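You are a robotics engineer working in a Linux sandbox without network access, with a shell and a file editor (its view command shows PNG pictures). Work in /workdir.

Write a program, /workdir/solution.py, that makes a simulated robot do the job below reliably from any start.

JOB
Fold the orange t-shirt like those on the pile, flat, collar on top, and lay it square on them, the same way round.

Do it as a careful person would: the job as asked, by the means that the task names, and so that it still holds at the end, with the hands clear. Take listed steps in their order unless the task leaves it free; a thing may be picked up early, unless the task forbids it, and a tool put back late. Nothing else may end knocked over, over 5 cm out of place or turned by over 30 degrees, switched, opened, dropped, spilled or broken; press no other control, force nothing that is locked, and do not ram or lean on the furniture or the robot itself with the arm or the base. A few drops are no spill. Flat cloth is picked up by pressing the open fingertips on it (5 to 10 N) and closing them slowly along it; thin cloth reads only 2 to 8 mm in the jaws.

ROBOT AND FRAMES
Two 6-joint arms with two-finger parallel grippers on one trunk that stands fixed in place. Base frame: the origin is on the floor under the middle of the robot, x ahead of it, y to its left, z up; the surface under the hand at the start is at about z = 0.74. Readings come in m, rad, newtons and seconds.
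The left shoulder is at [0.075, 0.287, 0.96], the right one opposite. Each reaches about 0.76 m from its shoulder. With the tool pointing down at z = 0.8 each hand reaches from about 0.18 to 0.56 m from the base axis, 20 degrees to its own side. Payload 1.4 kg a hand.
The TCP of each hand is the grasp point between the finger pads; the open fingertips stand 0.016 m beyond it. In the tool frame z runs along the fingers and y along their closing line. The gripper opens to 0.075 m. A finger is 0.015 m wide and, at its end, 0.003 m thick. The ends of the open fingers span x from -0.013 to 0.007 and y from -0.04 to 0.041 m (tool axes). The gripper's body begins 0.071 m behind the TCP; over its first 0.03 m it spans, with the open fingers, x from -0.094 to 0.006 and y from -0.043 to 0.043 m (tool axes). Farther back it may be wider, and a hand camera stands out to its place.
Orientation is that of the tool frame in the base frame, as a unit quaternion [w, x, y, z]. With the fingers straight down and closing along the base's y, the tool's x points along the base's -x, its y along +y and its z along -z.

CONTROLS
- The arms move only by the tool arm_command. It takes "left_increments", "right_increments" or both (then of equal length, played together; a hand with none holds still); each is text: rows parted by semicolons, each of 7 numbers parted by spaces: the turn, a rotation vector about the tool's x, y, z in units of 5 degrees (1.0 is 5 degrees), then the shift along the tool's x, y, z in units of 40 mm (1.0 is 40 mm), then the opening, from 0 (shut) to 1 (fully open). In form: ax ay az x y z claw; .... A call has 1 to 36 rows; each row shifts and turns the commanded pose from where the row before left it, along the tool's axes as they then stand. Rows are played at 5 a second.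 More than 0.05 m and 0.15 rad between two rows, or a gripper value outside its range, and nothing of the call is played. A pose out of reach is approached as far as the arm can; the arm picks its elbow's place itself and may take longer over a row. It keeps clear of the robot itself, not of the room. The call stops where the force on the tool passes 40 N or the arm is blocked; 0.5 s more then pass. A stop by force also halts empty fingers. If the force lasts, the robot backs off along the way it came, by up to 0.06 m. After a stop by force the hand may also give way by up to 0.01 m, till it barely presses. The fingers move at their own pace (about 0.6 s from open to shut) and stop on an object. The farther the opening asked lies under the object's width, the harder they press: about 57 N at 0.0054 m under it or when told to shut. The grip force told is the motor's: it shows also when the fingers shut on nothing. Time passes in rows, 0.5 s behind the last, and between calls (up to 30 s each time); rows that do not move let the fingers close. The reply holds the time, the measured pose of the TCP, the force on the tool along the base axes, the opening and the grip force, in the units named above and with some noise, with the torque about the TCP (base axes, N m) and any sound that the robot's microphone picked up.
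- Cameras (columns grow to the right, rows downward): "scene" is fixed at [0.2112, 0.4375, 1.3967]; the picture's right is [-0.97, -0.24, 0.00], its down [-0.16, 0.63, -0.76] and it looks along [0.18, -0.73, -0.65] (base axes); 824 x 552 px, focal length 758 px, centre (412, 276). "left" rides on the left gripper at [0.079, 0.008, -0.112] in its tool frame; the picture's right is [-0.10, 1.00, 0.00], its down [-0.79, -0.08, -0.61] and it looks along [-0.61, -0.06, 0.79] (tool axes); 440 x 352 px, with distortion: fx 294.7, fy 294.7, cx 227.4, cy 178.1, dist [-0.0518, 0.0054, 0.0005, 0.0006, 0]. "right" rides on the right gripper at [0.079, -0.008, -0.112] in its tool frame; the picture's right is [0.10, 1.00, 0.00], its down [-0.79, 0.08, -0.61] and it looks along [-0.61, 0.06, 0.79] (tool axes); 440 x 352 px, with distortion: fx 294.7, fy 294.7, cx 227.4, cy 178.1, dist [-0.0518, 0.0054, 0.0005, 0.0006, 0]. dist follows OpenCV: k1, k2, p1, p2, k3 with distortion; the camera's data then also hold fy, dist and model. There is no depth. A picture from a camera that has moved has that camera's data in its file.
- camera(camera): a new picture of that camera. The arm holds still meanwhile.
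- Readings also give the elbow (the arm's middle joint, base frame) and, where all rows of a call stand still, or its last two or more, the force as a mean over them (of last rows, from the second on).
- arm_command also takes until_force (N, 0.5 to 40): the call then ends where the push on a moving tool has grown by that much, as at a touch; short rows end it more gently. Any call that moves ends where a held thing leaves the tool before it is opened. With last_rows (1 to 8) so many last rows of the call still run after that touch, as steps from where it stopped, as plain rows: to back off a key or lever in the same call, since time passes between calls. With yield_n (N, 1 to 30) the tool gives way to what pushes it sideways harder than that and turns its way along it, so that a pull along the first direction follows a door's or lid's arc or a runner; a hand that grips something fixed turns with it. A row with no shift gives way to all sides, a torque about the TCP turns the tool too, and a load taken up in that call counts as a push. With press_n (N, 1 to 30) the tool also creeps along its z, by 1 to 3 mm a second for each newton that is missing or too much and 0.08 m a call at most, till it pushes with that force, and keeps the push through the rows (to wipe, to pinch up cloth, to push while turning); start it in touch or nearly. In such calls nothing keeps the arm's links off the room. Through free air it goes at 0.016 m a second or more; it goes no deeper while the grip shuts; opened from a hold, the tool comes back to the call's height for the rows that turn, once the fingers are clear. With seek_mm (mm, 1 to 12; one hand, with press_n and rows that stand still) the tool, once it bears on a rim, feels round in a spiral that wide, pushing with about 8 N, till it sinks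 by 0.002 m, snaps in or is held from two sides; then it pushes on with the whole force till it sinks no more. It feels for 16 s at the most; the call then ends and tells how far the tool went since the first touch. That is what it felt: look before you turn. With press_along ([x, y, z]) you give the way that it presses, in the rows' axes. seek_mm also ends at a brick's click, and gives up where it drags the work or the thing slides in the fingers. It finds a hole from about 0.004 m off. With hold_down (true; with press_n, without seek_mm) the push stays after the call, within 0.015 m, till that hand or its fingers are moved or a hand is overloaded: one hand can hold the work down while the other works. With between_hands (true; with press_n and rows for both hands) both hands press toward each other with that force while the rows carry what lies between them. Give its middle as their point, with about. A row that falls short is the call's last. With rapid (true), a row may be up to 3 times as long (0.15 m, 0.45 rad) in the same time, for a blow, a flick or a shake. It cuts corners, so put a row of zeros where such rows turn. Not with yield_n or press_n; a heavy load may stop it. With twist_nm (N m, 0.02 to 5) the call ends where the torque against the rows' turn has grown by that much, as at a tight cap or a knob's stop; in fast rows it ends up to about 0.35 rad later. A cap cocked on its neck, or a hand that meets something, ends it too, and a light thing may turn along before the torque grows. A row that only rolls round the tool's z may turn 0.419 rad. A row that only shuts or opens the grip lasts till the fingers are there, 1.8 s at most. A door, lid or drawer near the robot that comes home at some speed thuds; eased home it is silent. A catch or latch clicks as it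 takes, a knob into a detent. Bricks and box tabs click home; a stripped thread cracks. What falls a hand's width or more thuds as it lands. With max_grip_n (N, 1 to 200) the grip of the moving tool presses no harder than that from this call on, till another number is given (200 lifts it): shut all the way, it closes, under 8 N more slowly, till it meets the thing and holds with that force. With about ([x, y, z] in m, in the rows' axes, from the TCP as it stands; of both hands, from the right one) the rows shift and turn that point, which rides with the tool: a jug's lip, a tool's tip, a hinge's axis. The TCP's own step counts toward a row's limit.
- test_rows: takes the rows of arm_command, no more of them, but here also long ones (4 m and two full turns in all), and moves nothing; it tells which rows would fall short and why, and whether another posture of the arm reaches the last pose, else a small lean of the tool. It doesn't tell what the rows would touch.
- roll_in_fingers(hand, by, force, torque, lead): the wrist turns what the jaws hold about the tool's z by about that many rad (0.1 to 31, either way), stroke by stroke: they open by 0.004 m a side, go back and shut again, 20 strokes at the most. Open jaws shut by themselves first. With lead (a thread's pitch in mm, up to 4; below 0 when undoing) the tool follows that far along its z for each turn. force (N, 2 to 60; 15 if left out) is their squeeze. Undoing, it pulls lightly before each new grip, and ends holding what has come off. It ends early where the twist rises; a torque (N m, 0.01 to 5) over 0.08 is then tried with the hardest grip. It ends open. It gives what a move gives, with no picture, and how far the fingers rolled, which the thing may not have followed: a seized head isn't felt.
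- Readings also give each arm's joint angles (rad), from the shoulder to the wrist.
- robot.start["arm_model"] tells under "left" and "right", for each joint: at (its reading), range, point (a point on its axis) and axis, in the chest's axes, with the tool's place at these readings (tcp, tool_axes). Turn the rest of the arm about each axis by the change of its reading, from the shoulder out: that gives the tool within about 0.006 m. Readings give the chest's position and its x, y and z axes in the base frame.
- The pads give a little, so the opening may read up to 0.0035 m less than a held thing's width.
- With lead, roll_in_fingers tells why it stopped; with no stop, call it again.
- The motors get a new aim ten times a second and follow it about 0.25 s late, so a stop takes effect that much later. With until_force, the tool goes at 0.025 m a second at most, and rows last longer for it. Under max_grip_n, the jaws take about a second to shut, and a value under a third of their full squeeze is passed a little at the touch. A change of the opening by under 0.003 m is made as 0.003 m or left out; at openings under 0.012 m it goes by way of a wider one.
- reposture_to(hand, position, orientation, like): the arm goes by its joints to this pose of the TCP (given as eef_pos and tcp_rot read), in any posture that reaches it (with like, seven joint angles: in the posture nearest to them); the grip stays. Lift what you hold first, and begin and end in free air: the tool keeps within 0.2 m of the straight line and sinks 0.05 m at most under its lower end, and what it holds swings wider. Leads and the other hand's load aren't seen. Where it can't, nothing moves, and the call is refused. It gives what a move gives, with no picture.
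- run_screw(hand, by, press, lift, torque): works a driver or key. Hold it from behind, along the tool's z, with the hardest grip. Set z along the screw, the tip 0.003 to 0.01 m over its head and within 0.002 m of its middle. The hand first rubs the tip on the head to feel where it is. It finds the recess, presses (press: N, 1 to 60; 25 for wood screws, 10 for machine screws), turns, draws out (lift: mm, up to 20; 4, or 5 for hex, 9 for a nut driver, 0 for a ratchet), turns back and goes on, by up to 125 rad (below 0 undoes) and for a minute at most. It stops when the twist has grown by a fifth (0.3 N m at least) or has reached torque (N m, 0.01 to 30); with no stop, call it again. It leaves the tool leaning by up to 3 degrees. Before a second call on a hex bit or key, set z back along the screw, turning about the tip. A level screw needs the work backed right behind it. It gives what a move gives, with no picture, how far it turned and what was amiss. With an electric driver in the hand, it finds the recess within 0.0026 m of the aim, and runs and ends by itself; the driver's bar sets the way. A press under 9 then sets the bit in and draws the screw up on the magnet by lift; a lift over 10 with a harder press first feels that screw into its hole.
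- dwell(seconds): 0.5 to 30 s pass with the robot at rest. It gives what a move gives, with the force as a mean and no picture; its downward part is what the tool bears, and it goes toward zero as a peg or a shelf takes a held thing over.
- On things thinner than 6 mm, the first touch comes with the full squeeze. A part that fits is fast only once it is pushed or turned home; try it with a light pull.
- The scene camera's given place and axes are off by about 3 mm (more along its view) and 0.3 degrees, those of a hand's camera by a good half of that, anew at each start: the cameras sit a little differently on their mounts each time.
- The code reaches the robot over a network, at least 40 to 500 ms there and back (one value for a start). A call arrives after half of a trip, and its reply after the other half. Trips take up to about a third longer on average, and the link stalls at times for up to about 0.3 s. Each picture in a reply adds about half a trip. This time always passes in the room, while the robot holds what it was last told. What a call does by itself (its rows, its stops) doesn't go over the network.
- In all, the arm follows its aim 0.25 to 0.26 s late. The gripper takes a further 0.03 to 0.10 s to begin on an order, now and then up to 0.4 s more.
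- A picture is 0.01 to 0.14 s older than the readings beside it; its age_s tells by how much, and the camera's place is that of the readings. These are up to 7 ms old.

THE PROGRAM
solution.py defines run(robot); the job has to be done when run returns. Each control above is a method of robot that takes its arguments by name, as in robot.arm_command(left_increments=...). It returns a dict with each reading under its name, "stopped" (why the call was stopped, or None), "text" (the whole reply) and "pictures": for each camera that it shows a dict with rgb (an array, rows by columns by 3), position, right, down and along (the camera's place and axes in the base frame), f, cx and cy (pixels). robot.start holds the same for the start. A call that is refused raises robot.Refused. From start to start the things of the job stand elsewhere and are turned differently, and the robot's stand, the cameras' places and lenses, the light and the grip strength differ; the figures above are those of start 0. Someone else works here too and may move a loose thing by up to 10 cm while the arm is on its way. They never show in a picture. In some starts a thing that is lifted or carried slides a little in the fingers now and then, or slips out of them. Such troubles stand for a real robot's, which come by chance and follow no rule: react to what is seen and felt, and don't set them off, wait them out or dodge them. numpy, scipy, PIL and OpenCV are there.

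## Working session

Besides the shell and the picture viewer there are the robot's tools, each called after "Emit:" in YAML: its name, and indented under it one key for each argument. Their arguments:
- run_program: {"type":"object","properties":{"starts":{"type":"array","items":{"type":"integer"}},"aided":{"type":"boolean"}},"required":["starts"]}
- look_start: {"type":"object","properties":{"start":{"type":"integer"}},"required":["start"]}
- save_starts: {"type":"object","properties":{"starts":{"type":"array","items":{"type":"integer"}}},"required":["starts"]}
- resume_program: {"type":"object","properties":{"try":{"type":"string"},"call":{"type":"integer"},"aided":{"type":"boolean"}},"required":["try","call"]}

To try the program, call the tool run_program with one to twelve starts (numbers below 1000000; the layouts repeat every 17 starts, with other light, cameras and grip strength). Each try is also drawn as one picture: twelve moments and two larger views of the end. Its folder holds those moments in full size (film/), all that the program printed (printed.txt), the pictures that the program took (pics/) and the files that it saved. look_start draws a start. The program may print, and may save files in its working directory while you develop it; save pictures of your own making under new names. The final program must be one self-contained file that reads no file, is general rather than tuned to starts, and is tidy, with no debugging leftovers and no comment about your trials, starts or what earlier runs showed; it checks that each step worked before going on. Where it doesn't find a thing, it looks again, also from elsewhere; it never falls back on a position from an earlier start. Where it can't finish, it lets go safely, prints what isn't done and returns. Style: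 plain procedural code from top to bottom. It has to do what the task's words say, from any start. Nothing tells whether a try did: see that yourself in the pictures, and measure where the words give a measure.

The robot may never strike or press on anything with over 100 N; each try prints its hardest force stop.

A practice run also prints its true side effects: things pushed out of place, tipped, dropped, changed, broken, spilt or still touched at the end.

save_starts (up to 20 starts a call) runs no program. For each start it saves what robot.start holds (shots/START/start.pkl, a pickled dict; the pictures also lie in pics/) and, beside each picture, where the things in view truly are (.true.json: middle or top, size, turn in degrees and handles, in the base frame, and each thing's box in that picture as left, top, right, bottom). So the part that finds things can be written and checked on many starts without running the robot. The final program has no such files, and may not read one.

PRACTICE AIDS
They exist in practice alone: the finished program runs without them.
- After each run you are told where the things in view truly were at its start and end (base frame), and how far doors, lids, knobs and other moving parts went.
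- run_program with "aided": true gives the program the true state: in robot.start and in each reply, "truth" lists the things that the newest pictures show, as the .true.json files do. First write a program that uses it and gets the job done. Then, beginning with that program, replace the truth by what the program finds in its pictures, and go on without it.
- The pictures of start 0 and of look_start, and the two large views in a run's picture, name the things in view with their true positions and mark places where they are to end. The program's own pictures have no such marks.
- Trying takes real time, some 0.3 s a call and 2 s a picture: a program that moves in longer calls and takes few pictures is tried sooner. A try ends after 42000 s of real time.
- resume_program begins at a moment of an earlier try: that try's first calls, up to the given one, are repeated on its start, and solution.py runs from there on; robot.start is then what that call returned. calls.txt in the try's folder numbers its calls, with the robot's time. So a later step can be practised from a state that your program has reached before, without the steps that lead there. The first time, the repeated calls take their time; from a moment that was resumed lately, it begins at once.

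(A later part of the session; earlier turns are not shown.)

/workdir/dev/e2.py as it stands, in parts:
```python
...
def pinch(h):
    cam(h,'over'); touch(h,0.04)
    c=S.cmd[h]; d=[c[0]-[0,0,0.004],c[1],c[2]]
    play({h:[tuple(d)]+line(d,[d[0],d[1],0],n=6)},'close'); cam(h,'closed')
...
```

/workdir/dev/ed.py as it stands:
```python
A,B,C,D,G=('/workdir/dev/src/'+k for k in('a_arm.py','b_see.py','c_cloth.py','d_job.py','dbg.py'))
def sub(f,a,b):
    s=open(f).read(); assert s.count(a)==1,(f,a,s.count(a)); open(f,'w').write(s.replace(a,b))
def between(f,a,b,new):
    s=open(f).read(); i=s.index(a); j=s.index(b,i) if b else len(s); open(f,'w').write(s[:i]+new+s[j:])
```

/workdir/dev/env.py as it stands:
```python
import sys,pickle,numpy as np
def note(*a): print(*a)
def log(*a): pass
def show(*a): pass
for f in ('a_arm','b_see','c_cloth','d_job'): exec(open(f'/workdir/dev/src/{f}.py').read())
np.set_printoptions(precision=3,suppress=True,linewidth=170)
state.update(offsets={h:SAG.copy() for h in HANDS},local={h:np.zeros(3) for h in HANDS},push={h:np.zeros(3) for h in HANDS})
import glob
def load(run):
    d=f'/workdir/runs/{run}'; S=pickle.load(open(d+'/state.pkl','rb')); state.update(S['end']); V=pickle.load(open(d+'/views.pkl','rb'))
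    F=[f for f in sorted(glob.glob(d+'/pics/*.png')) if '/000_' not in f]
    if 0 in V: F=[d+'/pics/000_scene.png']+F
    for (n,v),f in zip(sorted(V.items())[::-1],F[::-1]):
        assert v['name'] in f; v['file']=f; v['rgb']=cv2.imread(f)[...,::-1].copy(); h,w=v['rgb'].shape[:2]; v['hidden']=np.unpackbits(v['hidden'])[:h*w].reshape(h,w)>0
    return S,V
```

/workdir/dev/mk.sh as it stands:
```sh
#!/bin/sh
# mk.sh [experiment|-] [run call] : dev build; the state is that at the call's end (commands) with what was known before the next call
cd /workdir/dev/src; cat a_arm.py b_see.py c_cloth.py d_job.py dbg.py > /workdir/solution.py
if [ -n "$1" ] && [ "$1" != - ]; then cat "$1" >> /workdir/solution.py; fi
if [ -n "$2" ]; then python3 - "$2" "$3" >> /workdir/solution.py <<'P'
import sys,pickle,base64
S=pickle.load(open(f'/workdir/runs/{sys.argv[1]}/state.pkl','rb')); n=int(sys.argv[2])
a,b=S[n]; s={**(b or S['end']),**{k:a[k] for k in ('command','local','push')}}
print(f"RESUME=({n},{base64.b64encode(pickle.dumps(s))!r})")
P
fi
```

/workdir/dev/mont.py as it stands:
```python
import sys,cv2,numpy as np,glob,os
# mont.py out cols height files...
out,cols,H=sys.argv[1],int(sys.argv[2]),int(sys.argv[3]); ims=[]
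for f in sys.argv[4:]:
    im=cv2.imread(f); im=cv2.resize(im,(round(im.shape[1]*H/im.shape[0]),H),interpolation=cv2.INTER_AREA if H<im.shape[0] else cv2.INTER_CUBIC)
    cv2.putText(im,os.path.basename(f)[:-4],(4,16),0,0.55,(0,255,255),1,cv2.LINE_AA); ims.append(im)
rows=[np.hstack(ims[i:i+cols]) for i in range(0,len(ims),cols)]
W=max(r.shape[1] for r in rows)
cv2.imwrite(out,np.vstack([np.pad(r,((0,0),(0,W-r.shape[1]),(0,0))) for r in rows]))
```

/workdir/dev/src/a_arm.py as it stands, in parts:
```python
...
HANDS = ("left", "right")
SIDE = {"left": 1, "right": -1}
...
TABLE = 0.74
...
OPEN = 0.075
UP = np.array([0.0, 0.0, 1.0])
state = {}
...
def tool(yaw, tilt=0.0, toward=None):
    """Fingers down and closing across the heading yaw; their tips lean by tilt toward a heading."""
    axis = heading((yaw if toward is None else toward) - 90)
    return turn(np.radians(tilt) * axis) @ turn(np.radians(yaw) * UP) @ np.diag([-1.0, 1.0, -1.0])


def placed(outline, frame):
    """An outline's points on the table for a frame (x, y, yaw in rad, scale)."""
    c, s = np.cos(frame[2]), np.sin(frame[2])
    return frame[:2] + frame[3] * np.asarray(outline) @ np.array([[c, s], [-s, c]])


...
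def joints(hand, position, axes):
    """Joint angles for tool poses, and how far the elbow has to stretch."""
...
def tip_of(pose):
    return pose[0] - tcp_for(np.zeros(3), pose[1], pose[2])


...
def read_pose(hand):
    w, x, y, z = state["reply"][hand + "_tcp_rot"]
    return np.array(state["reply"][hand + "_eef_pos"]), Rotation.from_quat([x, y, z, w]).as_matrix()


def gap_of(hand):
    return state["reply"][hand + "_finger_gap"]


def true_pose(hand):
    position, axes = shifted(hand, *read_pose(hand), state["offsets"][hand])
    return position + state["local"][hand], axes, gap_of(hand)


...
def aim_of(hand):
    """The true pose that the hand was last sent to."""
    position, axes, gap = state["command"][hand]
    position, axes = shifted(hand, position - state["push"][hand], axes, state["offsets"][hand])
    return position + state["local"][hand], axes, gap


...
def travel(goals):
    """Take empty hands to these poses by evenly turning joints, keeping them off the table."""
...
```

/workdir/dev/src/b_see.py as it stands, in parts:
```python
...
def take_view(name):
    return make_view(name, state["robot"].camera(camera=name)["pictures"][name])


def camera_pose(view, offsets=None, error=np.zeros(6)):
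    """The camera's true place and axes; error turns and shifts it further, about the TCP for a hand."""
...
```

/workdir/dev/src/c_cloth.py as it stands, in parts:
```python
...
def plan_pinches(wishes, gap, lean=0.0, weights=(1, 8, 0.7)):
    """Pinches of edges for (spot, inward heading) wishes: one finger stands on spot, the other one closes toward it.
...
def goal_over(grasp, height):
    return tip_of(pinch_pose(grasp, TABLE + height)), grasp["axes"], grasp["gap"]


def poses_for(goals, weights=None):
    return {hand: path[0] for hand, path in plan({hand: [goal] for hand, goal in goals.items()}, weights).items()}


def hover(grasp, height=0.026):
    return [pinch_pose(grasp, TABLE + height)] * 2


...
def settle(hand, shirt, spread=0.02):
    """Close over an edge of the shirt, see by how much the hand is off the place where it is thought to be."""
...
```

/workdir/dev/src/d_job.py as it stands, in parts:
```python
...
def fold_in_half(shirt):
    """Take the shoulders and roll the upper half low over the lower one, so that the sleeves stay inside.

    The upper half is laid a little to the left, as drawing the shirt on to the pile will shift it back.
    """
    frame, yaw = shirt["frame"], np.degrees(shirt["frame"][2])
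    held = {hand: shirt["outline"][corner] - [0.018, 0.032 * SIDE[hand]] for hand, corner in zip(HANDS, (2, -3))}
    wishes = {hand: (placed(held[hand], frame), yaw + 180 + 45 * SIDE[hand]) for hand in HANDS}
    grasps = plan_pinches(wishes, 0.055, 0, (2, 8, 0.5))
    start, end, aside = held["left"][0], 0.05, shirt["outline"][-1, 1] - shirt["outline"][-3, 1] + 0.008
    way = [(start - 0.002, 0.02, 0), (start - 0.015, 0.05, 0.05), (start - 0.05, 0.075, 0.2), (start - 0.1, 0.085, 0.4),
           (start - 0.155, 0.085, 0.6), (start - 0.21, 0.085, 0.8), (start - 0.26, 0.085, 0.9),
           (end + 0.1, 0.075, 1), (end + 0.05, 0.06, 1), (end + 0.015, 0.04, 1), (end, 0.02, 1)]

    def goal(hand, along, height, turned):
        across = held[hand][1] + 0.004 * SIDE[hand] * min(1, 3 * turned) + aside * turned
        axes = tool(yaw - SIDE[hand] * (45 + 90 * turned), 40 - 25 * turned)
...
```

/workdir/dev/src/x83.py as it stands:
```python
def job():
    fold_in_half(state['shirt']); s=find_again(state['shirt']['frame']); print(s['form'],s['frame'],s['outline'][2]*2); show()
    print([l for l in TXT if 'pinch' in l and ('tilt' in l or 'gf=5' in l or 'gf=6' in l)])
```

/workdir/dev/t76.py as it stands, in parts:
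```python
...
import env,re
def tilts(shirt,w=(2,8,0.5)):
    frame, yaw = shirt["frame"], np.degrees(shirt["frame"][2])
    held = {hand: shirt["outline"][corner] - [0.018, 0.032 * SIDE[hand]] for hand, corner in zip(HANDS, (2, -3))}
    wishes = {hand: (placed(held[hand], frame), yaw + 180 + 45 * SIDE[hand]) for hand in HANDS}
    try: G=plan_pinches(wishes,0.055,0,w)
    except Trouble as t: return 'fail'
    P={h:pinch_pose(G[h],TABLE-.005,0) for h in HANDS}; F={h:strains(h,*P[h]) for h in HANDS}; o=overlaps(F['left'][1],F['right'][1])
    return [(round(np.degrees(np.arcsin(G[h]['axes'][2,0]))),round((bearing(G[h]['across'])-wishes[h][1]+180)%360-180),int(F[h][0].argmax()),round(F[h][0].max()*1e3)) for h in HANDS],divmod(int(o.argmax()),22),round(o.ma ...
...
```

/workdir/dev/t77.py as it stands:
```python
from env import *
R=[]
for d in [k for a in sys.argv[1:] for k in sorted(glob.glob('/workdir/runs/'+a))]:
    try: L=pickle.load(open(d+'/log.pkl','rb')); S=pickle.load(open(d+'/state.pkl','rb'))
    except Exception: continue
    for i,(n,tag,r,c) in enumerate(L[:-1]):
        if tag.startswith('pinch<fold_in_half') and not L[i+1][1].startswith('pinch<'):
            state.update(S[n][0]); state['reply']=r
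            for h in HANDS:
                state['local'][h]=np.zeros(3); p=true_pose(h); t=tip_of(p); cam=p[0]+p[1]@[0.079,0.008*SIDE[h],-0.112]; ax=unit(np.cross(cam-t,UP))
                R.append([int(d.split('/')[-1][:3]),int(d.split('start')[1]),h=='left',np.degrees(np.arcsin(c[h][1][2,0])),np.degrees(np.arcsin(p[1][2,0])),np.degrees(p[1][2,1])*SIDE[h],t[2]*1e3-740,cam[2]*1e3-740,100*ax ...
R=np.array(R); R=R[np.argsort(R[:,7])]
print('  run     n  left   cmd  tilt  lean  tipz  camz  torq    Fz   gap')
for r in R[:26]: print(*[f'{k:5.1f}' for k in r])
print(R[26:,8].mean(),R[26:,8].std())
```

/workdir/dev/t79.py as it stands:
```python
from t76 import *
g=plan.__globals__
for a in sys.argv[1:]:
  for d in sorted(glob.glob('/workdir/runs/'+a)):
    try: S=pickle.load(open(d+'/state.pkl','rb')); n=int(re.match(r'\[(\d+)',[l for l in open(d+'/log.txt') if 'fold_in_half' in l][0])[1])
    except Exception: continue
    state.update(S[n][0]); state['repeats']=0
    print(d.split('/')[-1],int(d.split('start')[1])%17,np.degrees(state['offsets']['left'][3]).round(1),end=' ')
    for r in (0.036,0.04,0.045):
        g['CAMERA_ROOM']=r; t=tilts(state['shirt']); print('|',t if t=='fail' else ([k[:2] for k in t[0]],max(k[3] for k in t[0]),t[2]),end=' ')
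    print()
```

```bash
cd /workdir/dev && cat ../runs/127_start212/log.txt; ls ../runs/127_start212/ ../runs/127_start212/pics ../runs/127_start212/film; python3 - <<'E'
from env import *
S=pickle.load(open('/workdir/runs/127_start212/state.pkl','rb')); print({h:np.degrees(S['end']['offsets'][h]) for h in HANDS})
E
python3 t77.py '127*'; sed -n 1,98p ../runs/125_start212/log.txt | grep -E "touch|settle|survey|pinch "
```

```text
   pinch left [0.632 0.017] change -364 lean 0.0 tilt -46.0
   pinch right [ 0.617 -0.088] change -5 lean 0.0 tilt -28.0
[61] travel<fold_in_half t=114.7 w=3 n=15 l tip=[0.658 0.034 0.812] err=[-2.  4. -6.] F=[ 4. -2. -1.] gap=0.055 gf=0
[61] travel<fold_in_half t=114.7 w=3 n=15 r tip=[ 0.62  -0.117  0.807] err=[ 2. -1.  2.] F=[-6. -2. -0.] gap=0.0548 gf=0
[62] fold_in_half t=115.7 w=3 n=2 l tip=[0.66  0.033 0.78 ] err=[-1.  3. -0.] F=[-6.  1.  1.] gap=0.055 gf=0
[62] fold_in_half t=115.7 w=3 n=2 r tip=[ 0.618 -0.117  0.768] err=[-0. -2.  0.] F=[-4. -1.  1.] gap=0.0548 gf=0
[63] settle<fold_in_half camera {'camera': 'left'} w=4
## settle left [8. 9.] 0.91 102
[64] settle<fold_in_half camera {'camera': 'right'} w=4
## settle right [-9.  4.] 0.9 86
[65] pinch<fold_in_half t=117.1 w=14 n=3 l tip=[0.65  0.021 0.746] err=[-1.  1.  2.] F=[-5.  2.  3.] gap=0.055 gf=1
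[65] pinch<fold_in_half t=117.1 w=14 n=3 r tip=[ 0.625 -0.118  0.739] err=[1. 1. 7.] F=[-1.  0.  6.] gap=0.0548 gf=0
   touch left -2.2 0.004
   touch right 2.8 0.004
[66] pinch<fold_in_half t=117.8 w=25 n=1 l tip=[0.652 0.019 0.745] err=[ 1. -1.  6.] F=[-5.  2.  5.] gap=0.055 gf=0
   touch left -2.9 0.009
[67] pinch<fold_in_half t=120.2 w=71 n=9 l tip=[0.633 0.005 0.747] err=[13. -4. 11.] F=[ 5. -0.  4.] gap=0.0 gf=40
[67] pinch<fold_in_half t=120.2 w=71 n=9 r tip=[ 0.617 -0.1    0.737] err=[16.  1.  8.] F=[ 1. -1.  5.] gap=0.0056 gf=7
## EXC Trouble('the left hand has no hold of the shirt') ['job:1296', 'fold_in_half:944', 'pinch:717', 'check_hold:723']
../runs/127_start212/:
calls.txt
film
film.png
log.pkl
log.txt
pics
printed.txt
solution.py
state.pkl
views.pkl

../runs/127_start212/film:
00_111s.png
01_111s.png
02_111s.png
03_111s.png
04_111s.png
05_111s.png
06_117s.png
07_117s.png
08_117s.png
09_117s.png
10_120s.png
11_120s.png

../runs/127_start212/pics:
080_scene.json
080_scene.png
083_left.json
083_left.png
084_right.json
084_right.png
{'left': array([ 0.135,  0.627,  0.067,  0.767,  0.268, -3.754]), 'right': array([-0.072,  0.321, -0.747, -2.569,  0.73 , -1.467])}
## survey [ 0.197  0.01  -0.096  0.996] [0.98, 0.82, 0.98, 0.9, 0.59]
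   pinch left [0.594 0.223] change 0 lean -0.0 tilt -13.0
[19] settle<fold_side<attempt camera {'camera': 'right'} w=33
## settle right [-8. -5.] 0.98 95
   pinch right [0.226 0.166] change -24 lean -2.0 tilt 10.0
   touch right 0.4 0.004
[24] settle<fold_side<attempt camera {'camera': 'left'} w=218
## settle left [22. -5.] 0.98 64
   touch left -4.0 0.004
   touch left -5.2 0.009
   touch left -6.2 0.014
   pinch right [ 0.538 -0.263] change 0 lean 1.0 tilt -0.0
[41] settle<fold_side<attempt camera {'camera': 'left'} w=615
## settle left [ 9. 10.] 0.99 134
   pinch left [ 0.188 -0.134] change 11 lean 3.0 tilt 20.0
   touch left -0.9 0.004
   touch left -2.2 0.009
[47] settle<fold_side<attempt camera {'camera': 'right'} w=774
## settle right [10.  5.] 0.98 58
   touch right -1.5 0.004
   touch right -2.5 0.009
   pinch left [0.632 0.017] change -361 lean -0.0 tilt -50.0
   pinch right [ 0.617 -0.088] change -2 lean 0.0 tilt -28.0Traceback (most recent call last):
  File "/workdir/dev/t77.py", line 12, in <module>
    R=np.array(R); R=R[np.argsort(R[:,7])]
                                  ~^^^^^
IndexError: too many indices for array: array is 1-dimensional, but 2 were indexed
```

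View /workdir/runs/127_start212/film.png

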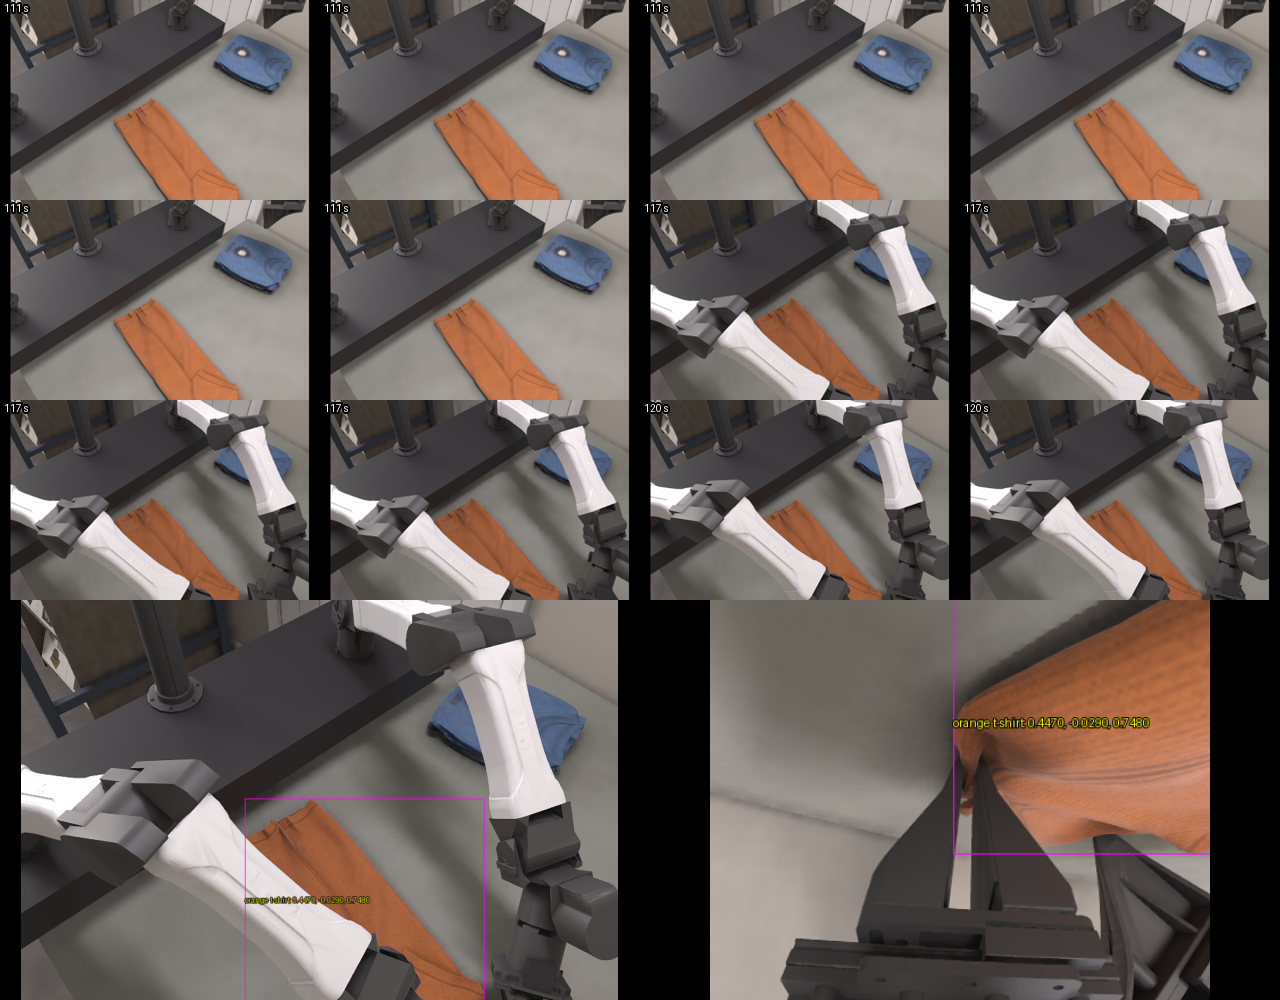

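```bash
cd /workdir/dev && cat > src/x82.py <<'E'
_move=move
def move(paths,step=0.04):
    if len(paths.get('left',()))==9 and len(paths)==2:
        for a,b in ((0,1),(1,3),(3,5),(5,9)):
            _move({h:p[a:b] for h,p in paths.items()},step); v=take_view('left'); p=true_pose('left'); take_view('right')
            print('tip',tip_of(p),'lean',np.degrees(p[1][2,1]).round(1),'tilt',np.degrees(np.arcsin(p[1][2,0])).round(1),'cam',camera_pose(v)[0],state['reply']['left_ft_force'],state['reply']['left_torque'],gap_of('left'))
        1/0
    _move(paths,step)
def job(): fold_in_half(state['shirt'])
E
./mk.sh x82.py 125_start212 60
```

```text
(no output)
```

Emit:
resume_program:
  try: "125_start212"
  call: 60
  aided: true

```text
start 212: the program ran to its end; ended at 123 s after 18 calls; force stops 0; side effects: work tee is still touched; picture: runs/128_start212/film.png
truly, at the start (base frame, m): orange t-shirt middle [0.452, -0.016, 0.742], its own corners (two of the hem, then the upper outer ends) [[0.175, -0.171, 0.742], [0.212, 0.192, 0.742], [0.606, 0.244, 0.742], [0.55, -0.302, 0.742]], the middle of its top edge [0.675, -0.039, 0.742], 100% lying open; folded blue t-shirt middle [0.303, 0.45, 0.771], turned -76.0 degrees; folded grey t-shirt middle [0.306, 0.457, 0.75], turned -77.0 degrees
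truly, at the end (base frame, m): orange t-shirt middle [0.448, -0.028, 0.748], its own corners (two of the hem, then the upper outer ends) [[0.195, -0.002, 0.763], [0.2, -0.009, 0.748], [0.531, -0.095, 0.752], [0.581, 0.036, 0.766]], the middle of its top edge [0.665, -0.048, 0.743], 42% lying open
tip [0.655 0.027 0.741] lean -0.2 tilt -47.8 cam [0.574 0.15  0.769] [3.8, 0.3, 6.9] [-0.06, 0.24, -0.11] 0.055
tip [0.651 0.024 0.742] lean 0.9 tilt -48.9 cam [0.569 0.147 0.769] [4.9, -1.3, 3.8] [-0.12, 0.11, -0.01] 0.0392
tip [0.644 0.022 0.742] lean 1.5 tilt -48.9 cam [0.562 0.145 0.769] [5.1, -1.3, 4.1] [-0.11, 0.06, -0.03] 0.0232
tip [0.635 0.016 0.743] lean 2.3 tilt -48.8 cam [0.553 0.139 0.769] [4.7, 0.2, 3.4] [-0.03, 0.02, -0.03] 0.0
[78] EXC ZeroDivisionError('division by zero') ['job:1303', 'fold_in_half:944', 'pinch:713', 'move:1301']
```

```bash
cd /workdir/dev && ls ../runs/128_start212/pics/*.png && python3 mont.py /tmp/m.png 5 300 $(ls ../runs/128_start212/pics/*left.png) $(ls ../runs/128_start212/pics/*right.png)
```

```text
../runs/128_start212/pics/080_scene.png
../runs/128_start212/pics/083_left.png
../runs/128_start212/pics/084_right.png
../runs/128_start212/pics/089_left.png
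../runs/128_start212/pics/090_right.png
../runs/128_start212/pics/092_left.png
../runs/128_start212/pics/093_right.png
../runs/128_start212/pics/095_left.png
../runs/128_start212/pics/096_right.png
../runs/128_start212/pics/098_left.png
../runs/128_start212/pics/099_right.png
```

View /tmp/m.png

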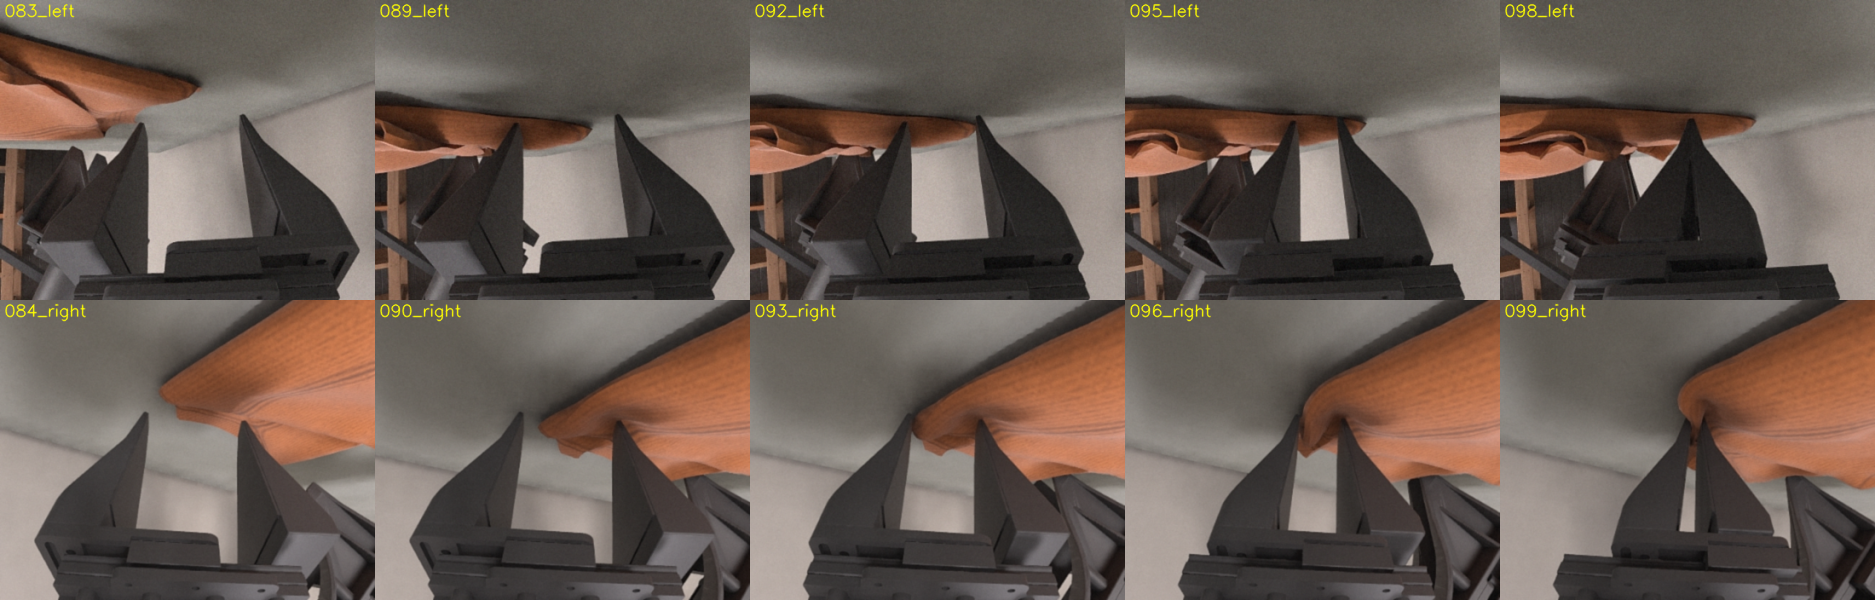

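```bash
cd /workdir/dev && cat > src/x82.py <<'E'
_move=move
def rep(l):
    v=take_view('left'); p=true_pose('left'); c=state['command']['left']
    print(l,'tip',tip_of(p),'lean',np.degrees(p[1][2,1]).round(1),'tilt',np.degrees(np.arcsin(p[1][2,0])).round(1),'cam',camera_pose(v)[0],state['reply']['left_ft_force'],state['reply']['left_torque'],'dq',np.degrees(joints('left',*read_pose('left'))[0]-joints('left',*c[:2])[0]).round(1),state['reply']['left_joint angles'])
def move(paths,step=0.04):
    if len(paths.get('left',()))==9 and len(paths)==2:
        a=aim_of('left'); rep(0)
        for d in (0.005,0.01,0.015,0.022):
            _move({'left':[(a[0]-d*UP,*a[1:])]*2}); rep(d)
        take_view('right'); take_view('scene')
        1/0
    _move(paths,step)
def job(): fold_in_half(state['shirt'])
E
./mk.sh x82.py 125_start212 60
```

```text
(no output)
```

Emit:
resume_program:
  try: "125_start212"
  call: 60
  aided: true

```text
start 212: the program ran to its end; ended at 122 s after 17 calls; force stops 0; side effects: work tee is still touched; picture: runs/129_start212/film.png
truly, at the start (base frame, m): orange t-shirt middle [0.452, -0.016, 0.742], its own corners (two of the hem, then the upper outer ends) [[0.175, -0.171, 0.742], [0.212, 0.192, 0.742], [0.606, 0.244, 0.742], [0.55, -0.302, 0.742]], the middle of its top edge [0.675, -0.039, 0.742], 100% lying open; folded blue t-shirt middle [0.303, 0.45, 0.771], turned -76.0 degrees; folded grey t-shirt middle [0.306, 0.457, 0.75], turned -77.0 degrees
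truly, at the end (base frame, m): orange t-shirt middle [0.449, -0.029, 0.748], its own corners (two of the hem, then the upper outer ends) [[0.197, 0.002, 0.762], [0.202, -0.005, 0.748], [0.53, -0.095, 0.752], [0.584, 0.034, 0.761]], the middle of its top edge [0.661, -0.061, 0.742], 41% lying open
0 tip [0.653 0.03  0.741] lean -0.2 tilt -46.4 cam [0.571 0.152 0.773] [-4.6, 2.3, 4.9] [-0.05, 0.12, -0.02] dq [ 0.2 -0.3 -0.6  0.4 -0.8 -0.2] [0.349, 1.29, 0.0, 0.806, 0.328, 1.107, -0.552]
0.005 tip [0.655 0.027 0.74 ] lean -0.2 tilt -47.3 cam [0.573 0.149 0.77 ] [-1.5, 1.7, 5.8] [-0.05, 0.17, -0.03] dq [ 0.1 -0.3 -1.   0.  -1.4 -0.4] [0.349, 1.3, 0.0, 0.798, 0.311, 1.096, -0.546]
0.01 tip [0.657 0.024 0.739] lean -0.2 tilt -48.3 cam [0.575 0.147 0.766] [-5.7, 2.7, 9.1] [-0.14, 0.26, -0.08] dq [ 0.1 -0.5 -1.  -0.7 -1.9 -0.6] [0.349, 1.307, 0.0, 0.798, 0.288, 1.087, -0.541]
0.015 tip [0.659 0.021 0.739] lean -0.2 tilt -49.2 cam [0.577 0.145 0.763] [-0.7, 2.1, 10.5] [-0.17, 0.26, -0.07] dq [ 0.1 -0.7 -1.1 -1.3 -2.4 -1. ] [0.349, 1.316, 0.0, 0.791, 0.272, 1.077, -0.538]
0.022 tip [0.662 0.018 0.737] lean -0.2 tilt -50.6 cam [0.581 0.142 0.759] [-4.9, 3.7, 12.4] [-0.23, 0.38, -0.1] dq [ 0.2 -0.9 -1.1 -2.3 -3.3 -1.3] [0.349, 1.328, 0.0, 0.787, 0.243, 1.061, -0.532]
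[77] EXC ZeroDivisionError('division by zero') ['job:1307', 'fold_in_half:944', 'pinch:713', 'move:1305']
```

```bash
cd /workdir/dev && python3 mont.py /tmp/m.png 3 520 $(ls ../runs/129_start212/pics/*left.png | tail -5) $(ls ../runs/129_start212/pics/*right.png | tail -1)
```

```text
(no output)
```

View /tmp/m.png

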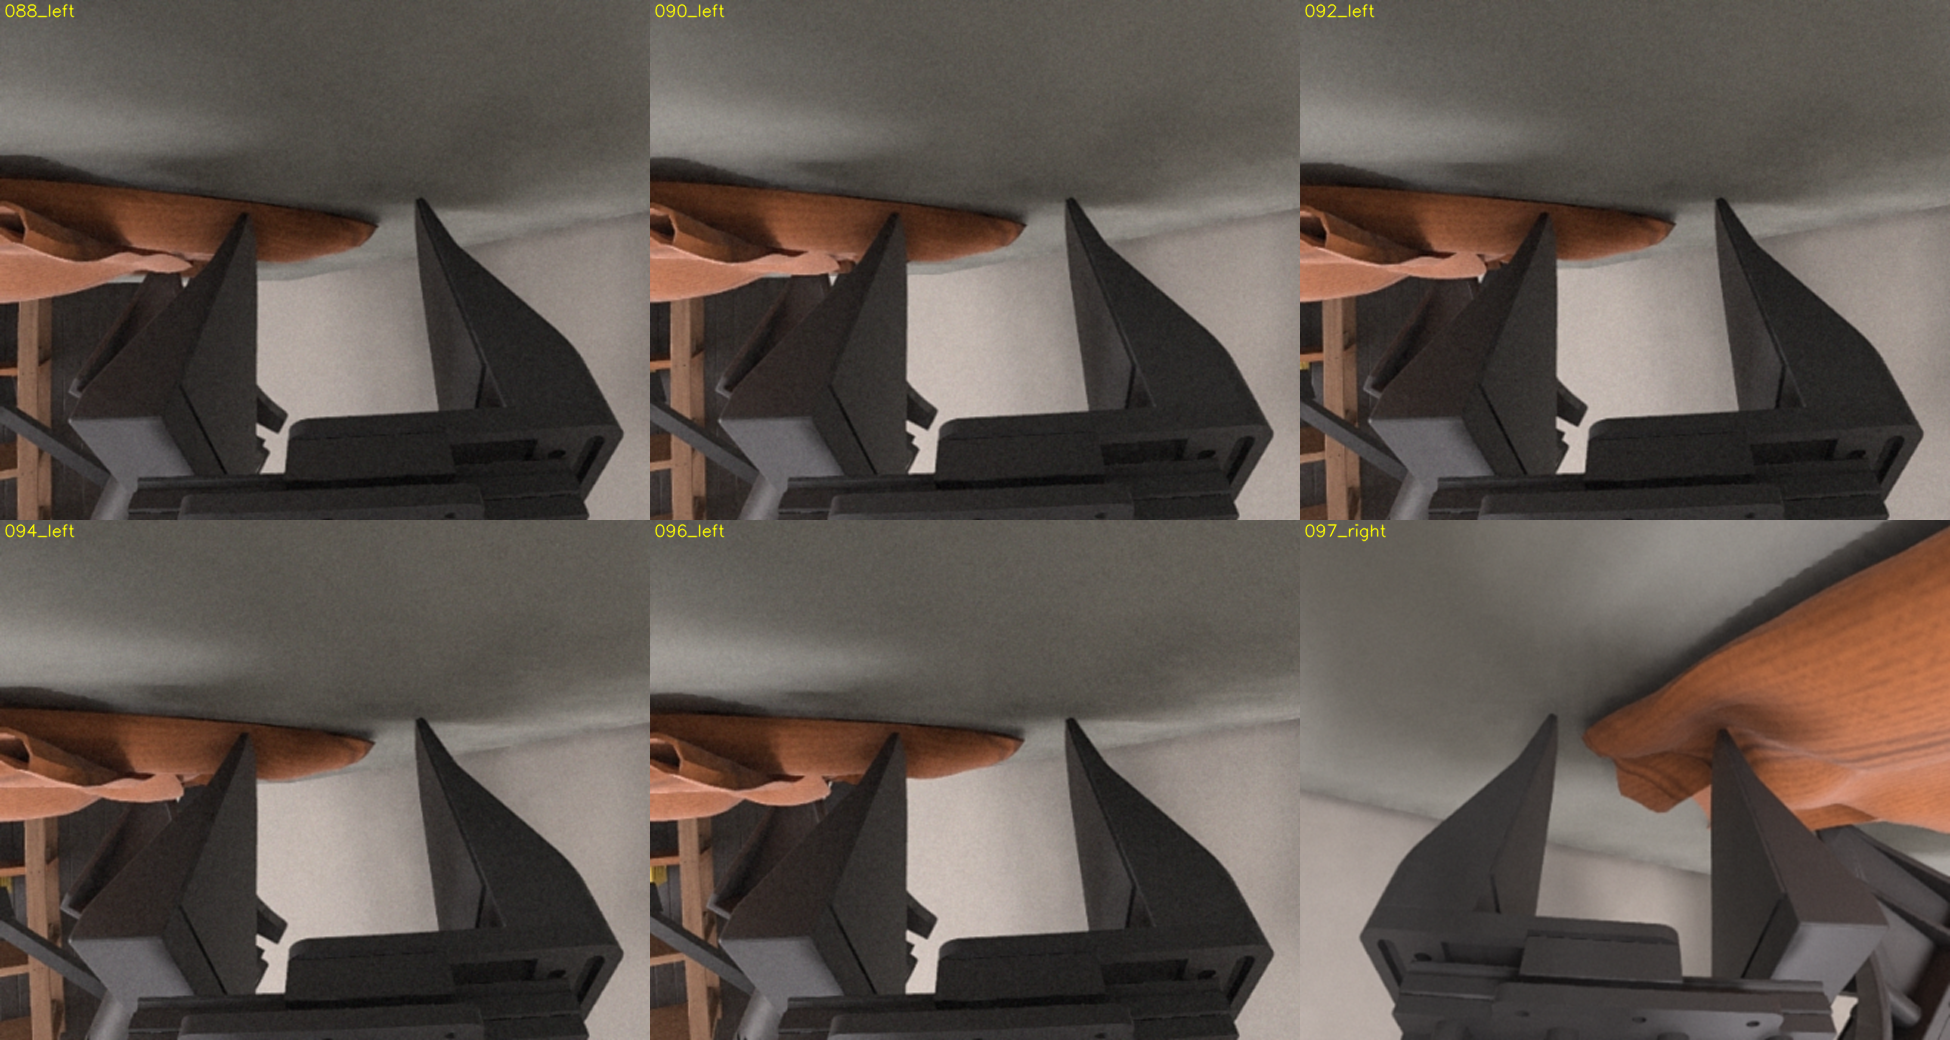

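```bash
cd /workdir/dev && cat > /tmp/e.py <<'E'
from ed import *
sub(D,"plan_pinches(wishes, 0.055, 0, (2, 8, 0.5))","plan_pinches(wishes, 0.055, 4, (2, 8, 0.5))")
sub('t76.py',"def tilts(shirt,w=(2,8,0.5)):","def tilts(shirt,w=(2,8,0.5),lean=0):")
sub('t76.py',"try: G=plan_pinches(wishes,0.055,0,w)","try: G=plan_pinches(wishes,0.055,lean,w)")
sub('t79.py',"for r in (0.036,0.04,0.045):","for r,lean in ((0,0),(0,2),(0,4),(0.03,4),(0,6)):")
sub('t79.py',"tilts(state['shirt'])","tilts(state['shirt'],lean=lean)")
E
PYTHONPATH=. python3 /tmp/e.py;  python3 t79.py 125_start212 086_start108 125_start200 112_start185 112_start191 112_start183 125_start211 125_start197 125_start206; ./mk.sh x83.py 125_start212 60
```

```text
125_start212 8 0.8 | ([(-50, -1), (-28, -2)], -9, 0) | ([(-49, -1), (-29, -1)], -11, 0) | ([(-47, -1), (-30, -1)], -13, 0) | ([(-46, -1), (-30, -1)], -1, 0) | ([(-46, 1), (-30, -1)], -14, -1) 
086_start108 6 1.5 | ([(-52, -1), (-41, -1)], -7, 0) | ([(-50, -1), (-42, 0)], -10, 0) | ([(-46, -1), (-43, 0)], -14, 0) | ([(-46, -1), (-44, 0)], -2, 0) | ([(-44, 0), (-44, -1)], -16, -1) 
125_start200 13 0.3 | ([(-49, 1), (-44, -1)], -10, -8) | ([(-50, 1), (-45, -1)], -9, -16) | ([(-51, 1), (-46, -1)], -8, -24) | ([(-49, 5), (-46, -1)], 2, -19) | ([(-51, 2), (-47, -1)], -7, -33) 
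112_start185 15 2.7 | ([(-48, 1), (-44, -1)], -12, -2) | ([(-48, 1), (-45, -1)], -11, -9) | ([(-49, 1), (-46, -1)], -10, -18) | ([(-48, 3), (-45, -1)], 1, -14) | ([(-50, 1), (-46, -1)], -9, -26) 
112_start191 4 0.9 | ([(-45, 1), (-47, -1)], -12, -14) | ([(-46, 1), (-48, -1)], -11, -22) | ([(-47, 1), (-49, -1)], -10, -31) | ([(-47, 2), (-48, -3)], 1, -28) | ([(-48, 1), (-49, -1)], -10, -39) 
112_start183 13 0.3 | ([(-47, 1), (-45, -1)], -13, -14) | ([(-47, 1), (-46, -1)], -12, -22) | ([(-48, 1), (-46, -1)], -11, -30) | ([(-48, 3), (-46, -1)], 0, -28) | ([(-49, 1), (-47, -1)], -10, -39) 
125_start211 7 2.0 | ([(-32, 0), (-44, 1)], -16, 0) | ([(-33, 0), (-40, 1)], -17, 0) | ([(-34, 0), (-39, -1)], -17, -3) | ([(-34, 0), (-39, -1)], -9, -3) | ([(-34, 1), (-40, -1)], -17, -12) 
125_start197 10 -1.5 | ([(-46, 1), (-42, -1)], -14, -21) | ([(-46, 1), (-43, -1)], -13, -30) | ([(-47, 1), (-44, -1)], -12, -38) | ([(-47, 2), (-44, -1)], 0, -37) | ([(-48, 1), (-45, -1)], -11, -46) 
125_start206 2 1.1 | ([(-43, -1), (-29, -1)], -17, 0) | ([(-41, -1), (-30, 0)], -18, 0) | ([(-38, 0), (-31, 0)], -19, 0) | ([(-38, 0), (-31, 0)], -11, 0) | ([(-37, 1), (-31, -1)], -18, -5) 
```

Emit:
resume_program:
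  try: "125_start212"
  call: 60
  aided: true

```text
start 212: the program ran to its end; ended at 120 s after 7 calls; force stops 0; side effects: work tee is still touched; picture: runs/130_start212/film.png
truly, at the start (base frame, m): orange t-shirt middle [0.452, -0.016, 0.742], its own corners (two of the hem, then the upper outer ends) [[0.175, -0.171, 0.742], [0.212, 0.192, 0.742], [0.606, 0.244, 0.742], [0.55, -0.302, 0.742]], the middle of its top edge [0.675, -0.039, 0.742], 100% lying open; folded blue t-shirt middle [0.303, 0.45, 0.771], turned -76.0 degrees; folded grey t-shirt middle [0.306, 0.457, 0.75], turned -77.0 degrees
truly, at the end (base frame, m): orange t-shirt middle [0.442, -0.033, 0.748], its own corners (two of the hem, then the upper outer ends) [[0.189, -0.002, 0.764], [0.192, -0.012, 0.748], [0.527, -0.099, 0.751], [0.572, 0.032, 0.767]], the middle of its top edge [0.661, -0.049, 0.742], 42% lying open
[67] EXC Trouble('the left hand has no hold of the shirt') ['job:1296', 'fold_in_half:944', 'pinch:717', 'check_hold:723']
```

```bash
cd /workdir/dev && cat ../runs/130_start212/log.txt | grep -v " r tip"; cat > src/x82.py <<'E'
_move=move
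def move(paths,step=0.04):
    if len(paths.get('left',()))==9 and len(paths)==2:
        for a,b in ((0,1),(1,3),(3,4),(4,5),(5,9)):
            _move({h:p[a:b] for h,p in paths.items()},step); v=take_view('left'); p=true_pose('left')
            print('tip',tip_of(p),'lean',np.degrees(p[1][2,1]).round(1),'tilt',np.degrees(np.arcsin(p[1][2,0])).round(1),'cam',camera_pose(v)[0],state['reply']['left_ft_force'],state['reply']['left_torque'],gap_of('left'))
        1/0
    _move(paths,step)
def job(): fold_in_half(state['shirt'])
E
./mk.sh x82.py 125_start212 60; sed -i 's/plan_pinches(wishes, 0.055, 4,/plan_pinches(wishes, 0.055, 8,/' ../solution.py
```

```text
   pinch left [0.632 0.017] change -361 lean -4.0 tilt -46.0
   pinch right [ 0.617 -0.088] change -2 lean 4.0 tilt -30.0
[61] travel<fold_in_half t=114.7 w=2 n=15 l tip=[0.66  0.034 0.821] err=[0. 2. 0.] F=[-5.  1.  0.] gap=0.055 gf=0
[62] fold_in_half t=115.8 w=3 n=2 l tip=[0.66  0.033 0.782] err=[-0.  2. -0.] F=[ 0. -0.  1.] gap=0.055 gf=0
[63] settle<fold_in_half camera {'camera': 'left'} w=3
## settle left [10.  8.] 0.9 108
[64] settle<fold_in_half camera {'camera': 'right'} w=4
## settle right [-9.  5.] 0.94 84
[65] pinch<fold_in_half t=117.2 w=9 n=3 l tip=[0.647 0.026 0.748] err=[-0.  2.  2.] F=[-1.  0.  2.] gap=0.055 gf=0
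   touch left -2.3 0.004
   touch right 0.0 0.004
[66] pinch<fold_in_half t=118.0 w=15 n=1 l tip=[0.648 0.025 0.746] err=[0. 1. 5.] F=[-4.  2.  5.] gap=0.0548 gf=0
   touch left -4.3 0.009
[67] pinch<fold_in_half t=120.3 w=36 n=9 l tip=[0.639 0.017 0.746] err=[22.  5. 11.] F=[6. 2. 4.] gap=0.0 gf=40
## EXC Trouble('the left hand has no hold of the shirt') ['job:1296', 'fold_in_half:944', 'pinch:717', 'check_hold:723']
```

Emit:
resume_program:
  try: "125_start212"
  call: 60
  aided: true

```text
start 212: the program ran to its end; ended at 124 s after 16 calls; force stops 0; side effects: work tee is still touched; picture: runs/131_start212/film.png
truly, at the start (base frame, m): orange t-shirt middle [0.452, -0.016, 0.742], its own corners (two of the hem, then the upper outer ends) [[0.175, -0.171, 0.742], [0.212, 0.192, 0.742], [0.606, 0.244, 0.742], [0.55, -0.302, 0.742]], the middle of its top edge [0.675, -0.039, 0.742], 100% lying open; folded blue t-shirt middle [0.303, 0.45, 0.771], turned -76.0 degrees; folded grey t-shirt middle [0.306, 0.457, 0.75], turned -77.0 degrees
truly, at the end (base frame, m): orange t-shirt middle [0.437, -0.029, 0.748], its own corners (two of the hem, then the upper outer ends) [[0.183, -0.006, 0.763], [0.189, -0.013, 0.748], [0.522, -0.094, 0.751], [0.568, 0.036, 0.767]], the middle of its top edge [0.655, -0.044, 0.742], 42% lying open
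tip [0.647 0.037 0.74 ] lean -8.4 tilt -45.5 cam [0.553 0.149 0.773] [-3.2, 5.2, 14.8] [0.37, -0.16, 0.24] 0.0546
tip [0.649 0.037 0.741] lean -6.0 tilt -47.6 cam [0.553 0.148 0.768] [2.3, 3.7, 9.0] [0.11, -0.08, 0.1] 0.0394
tip [0.649 0.036 0.742] lean -5.1 tilt -48.0 cam [0.552 0.147 0.767] [4.1, 3.7, 6.8] [0.09, -0.11, 0.08] 0.0316
tip [0.649 0.036 0.742] lean -4.0 tilt -48.5 cam [0.551 0.146 0.767] [5.1, 2.6, 5.2] [0.05, -0.03, 0.0] 0.0238
tip [0.642 0.03  0.742] lean -3.1 tilt -48.6 cam [0.543 0.139 0.766] [4.0, 3.9, 5.6] [0.0, -0.03, 0.03] 0.0
[76] EXC ZeroDivisionError('division by zero') ['job:1303', 'fold_in_half:944', 'pinch:713', 'move:1301']
```

```bash
cd /workdir/dev && python3 mont.py /tmp/m.png 3 520 $(ls ../runs/131_start212/pics/*left.png | tail -6)
```

```text
(no output)
```

View /tmp/m.png

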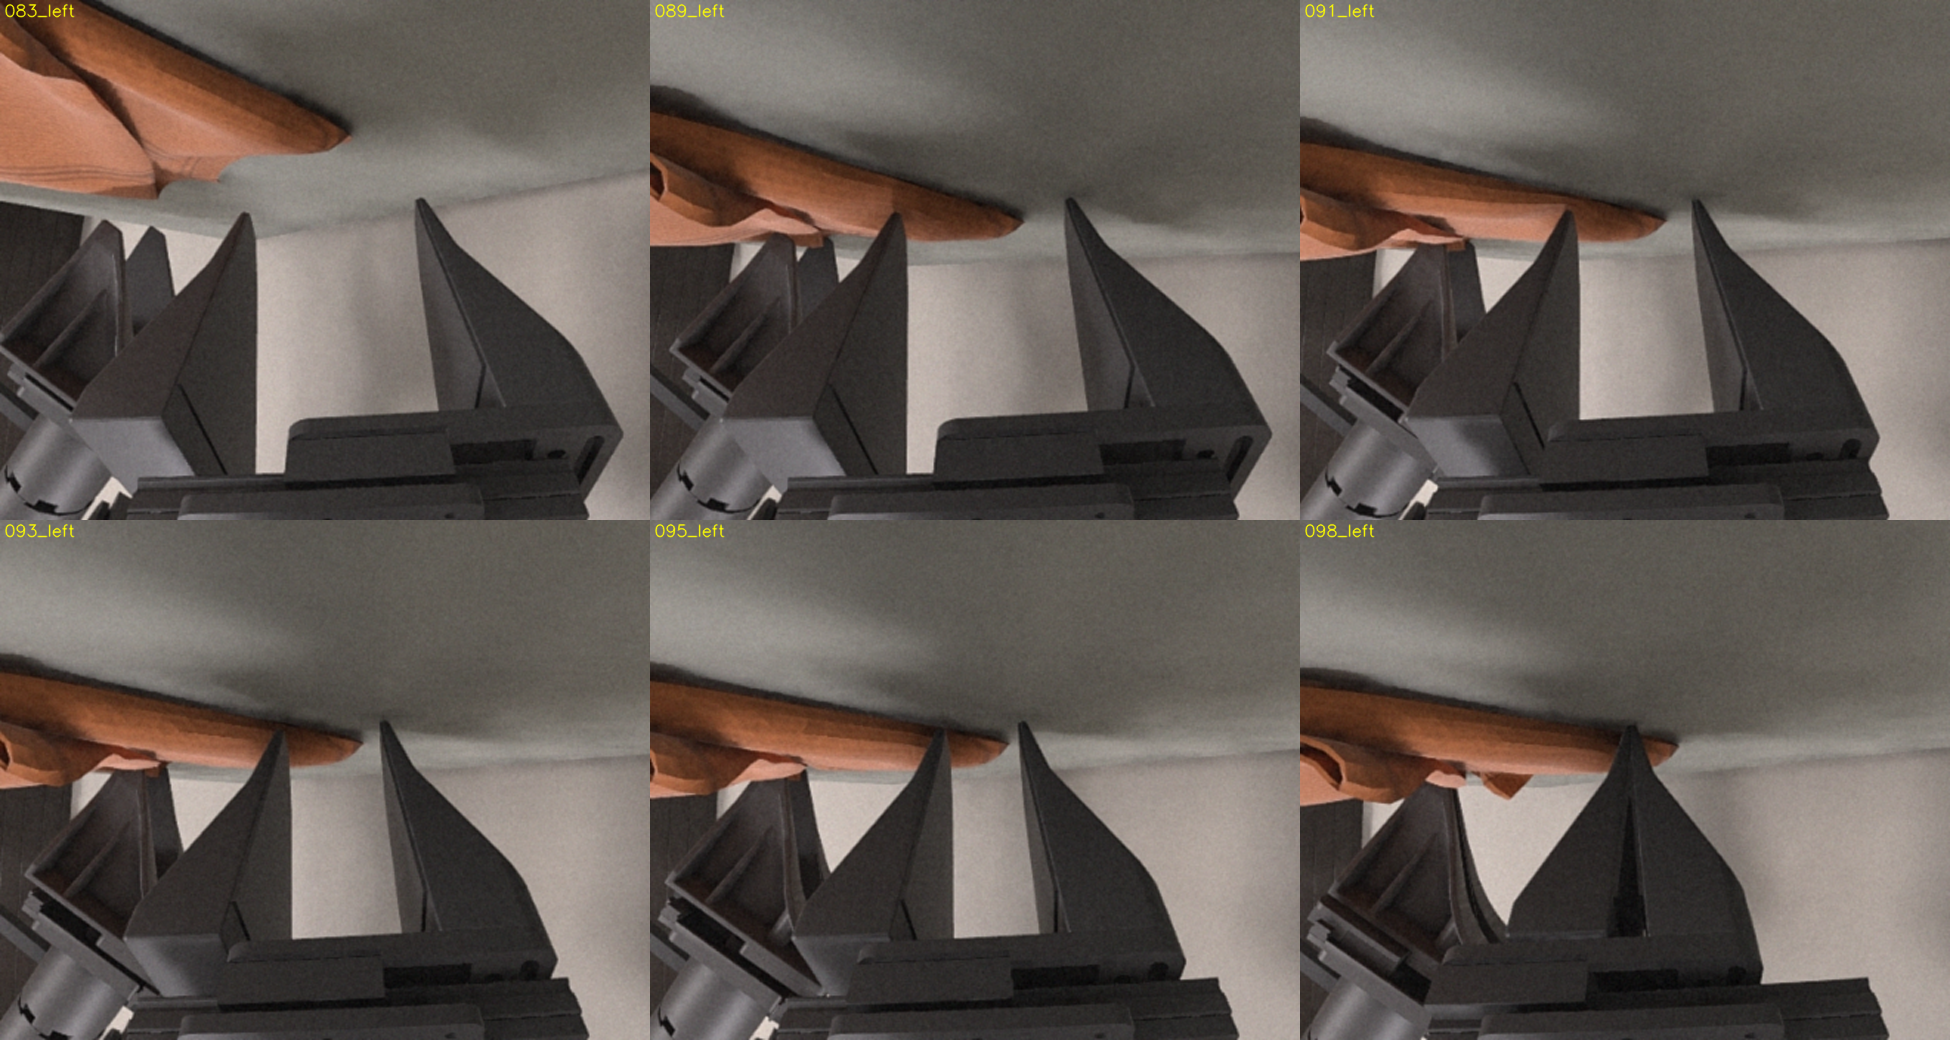

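```bash
cd /workdir/dev && cat > /tmp/e.py <<'E'
from ed import *
sub(D,"plan_pinches(wishes, 0.055, 4, (2, 8, 0.5))","plan_pinches(wishes, 0.055, 0, (2, 8, 0.5))")
E
PYTHONPATH=. python3 /tmp/e.py; cat > src/x82.py <<'E'
_move=move
def move(paths,step=0.04):
    if len(paths.get('left',()))==9 and paths['left'][-1][2]==0:
        for a,b in ((0,1),(1,3),(3,5),(5,9)):
            _move({h:p[a:b] for h,p in paths.items()},step); take_view('right'); p=true_pose('left')
            print('tip',tip_of(p),'lean',np.degrees(p[1][2,1]).round(1),'tilt',np.degrees(np.arcsin(p[1][2,0])).round(1),state['reply']['left_ft_force'],state['reply']['left_torque'],gap_of('left'))
        take_view('left'); 1/0
    _move(paths,step)
def job():
    shirt=state['shirt']
    frame, yaw = shirt["frame"], np.degrees(shirt["frame"][2])
    held = {hand: shirt["outline"][corner] - [0.018, 0.032 * SIDE[hand]] for hand, corner in zip(HANDS, (2, -3))}
    wishes = {hand: (placed(held[hand], frame), yaw + 180 + 45 * SIDE[hand]) for hand in HANDS}
    grasps = plan_pinches(wishes, 0.055, 0, (2, 8, 0.5)); print(placed(shirt['outline'],frame))
    travel(poses_for({'left': goal_over(grasps['left'], 0.07),'right':(np.array([0.64,-0.11,TABLE+0.05]),tool(75,20),OPEN)}))
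    move({'left': hover(grasps['left'], 0.032)}); settle('left',shirt,0.012); take_view('right')
    pinch({'left':grasps['left']}, 0.009, 0.014)
E
./mk.sh x82.py 125_start212 60
```

```text
(no output)
```

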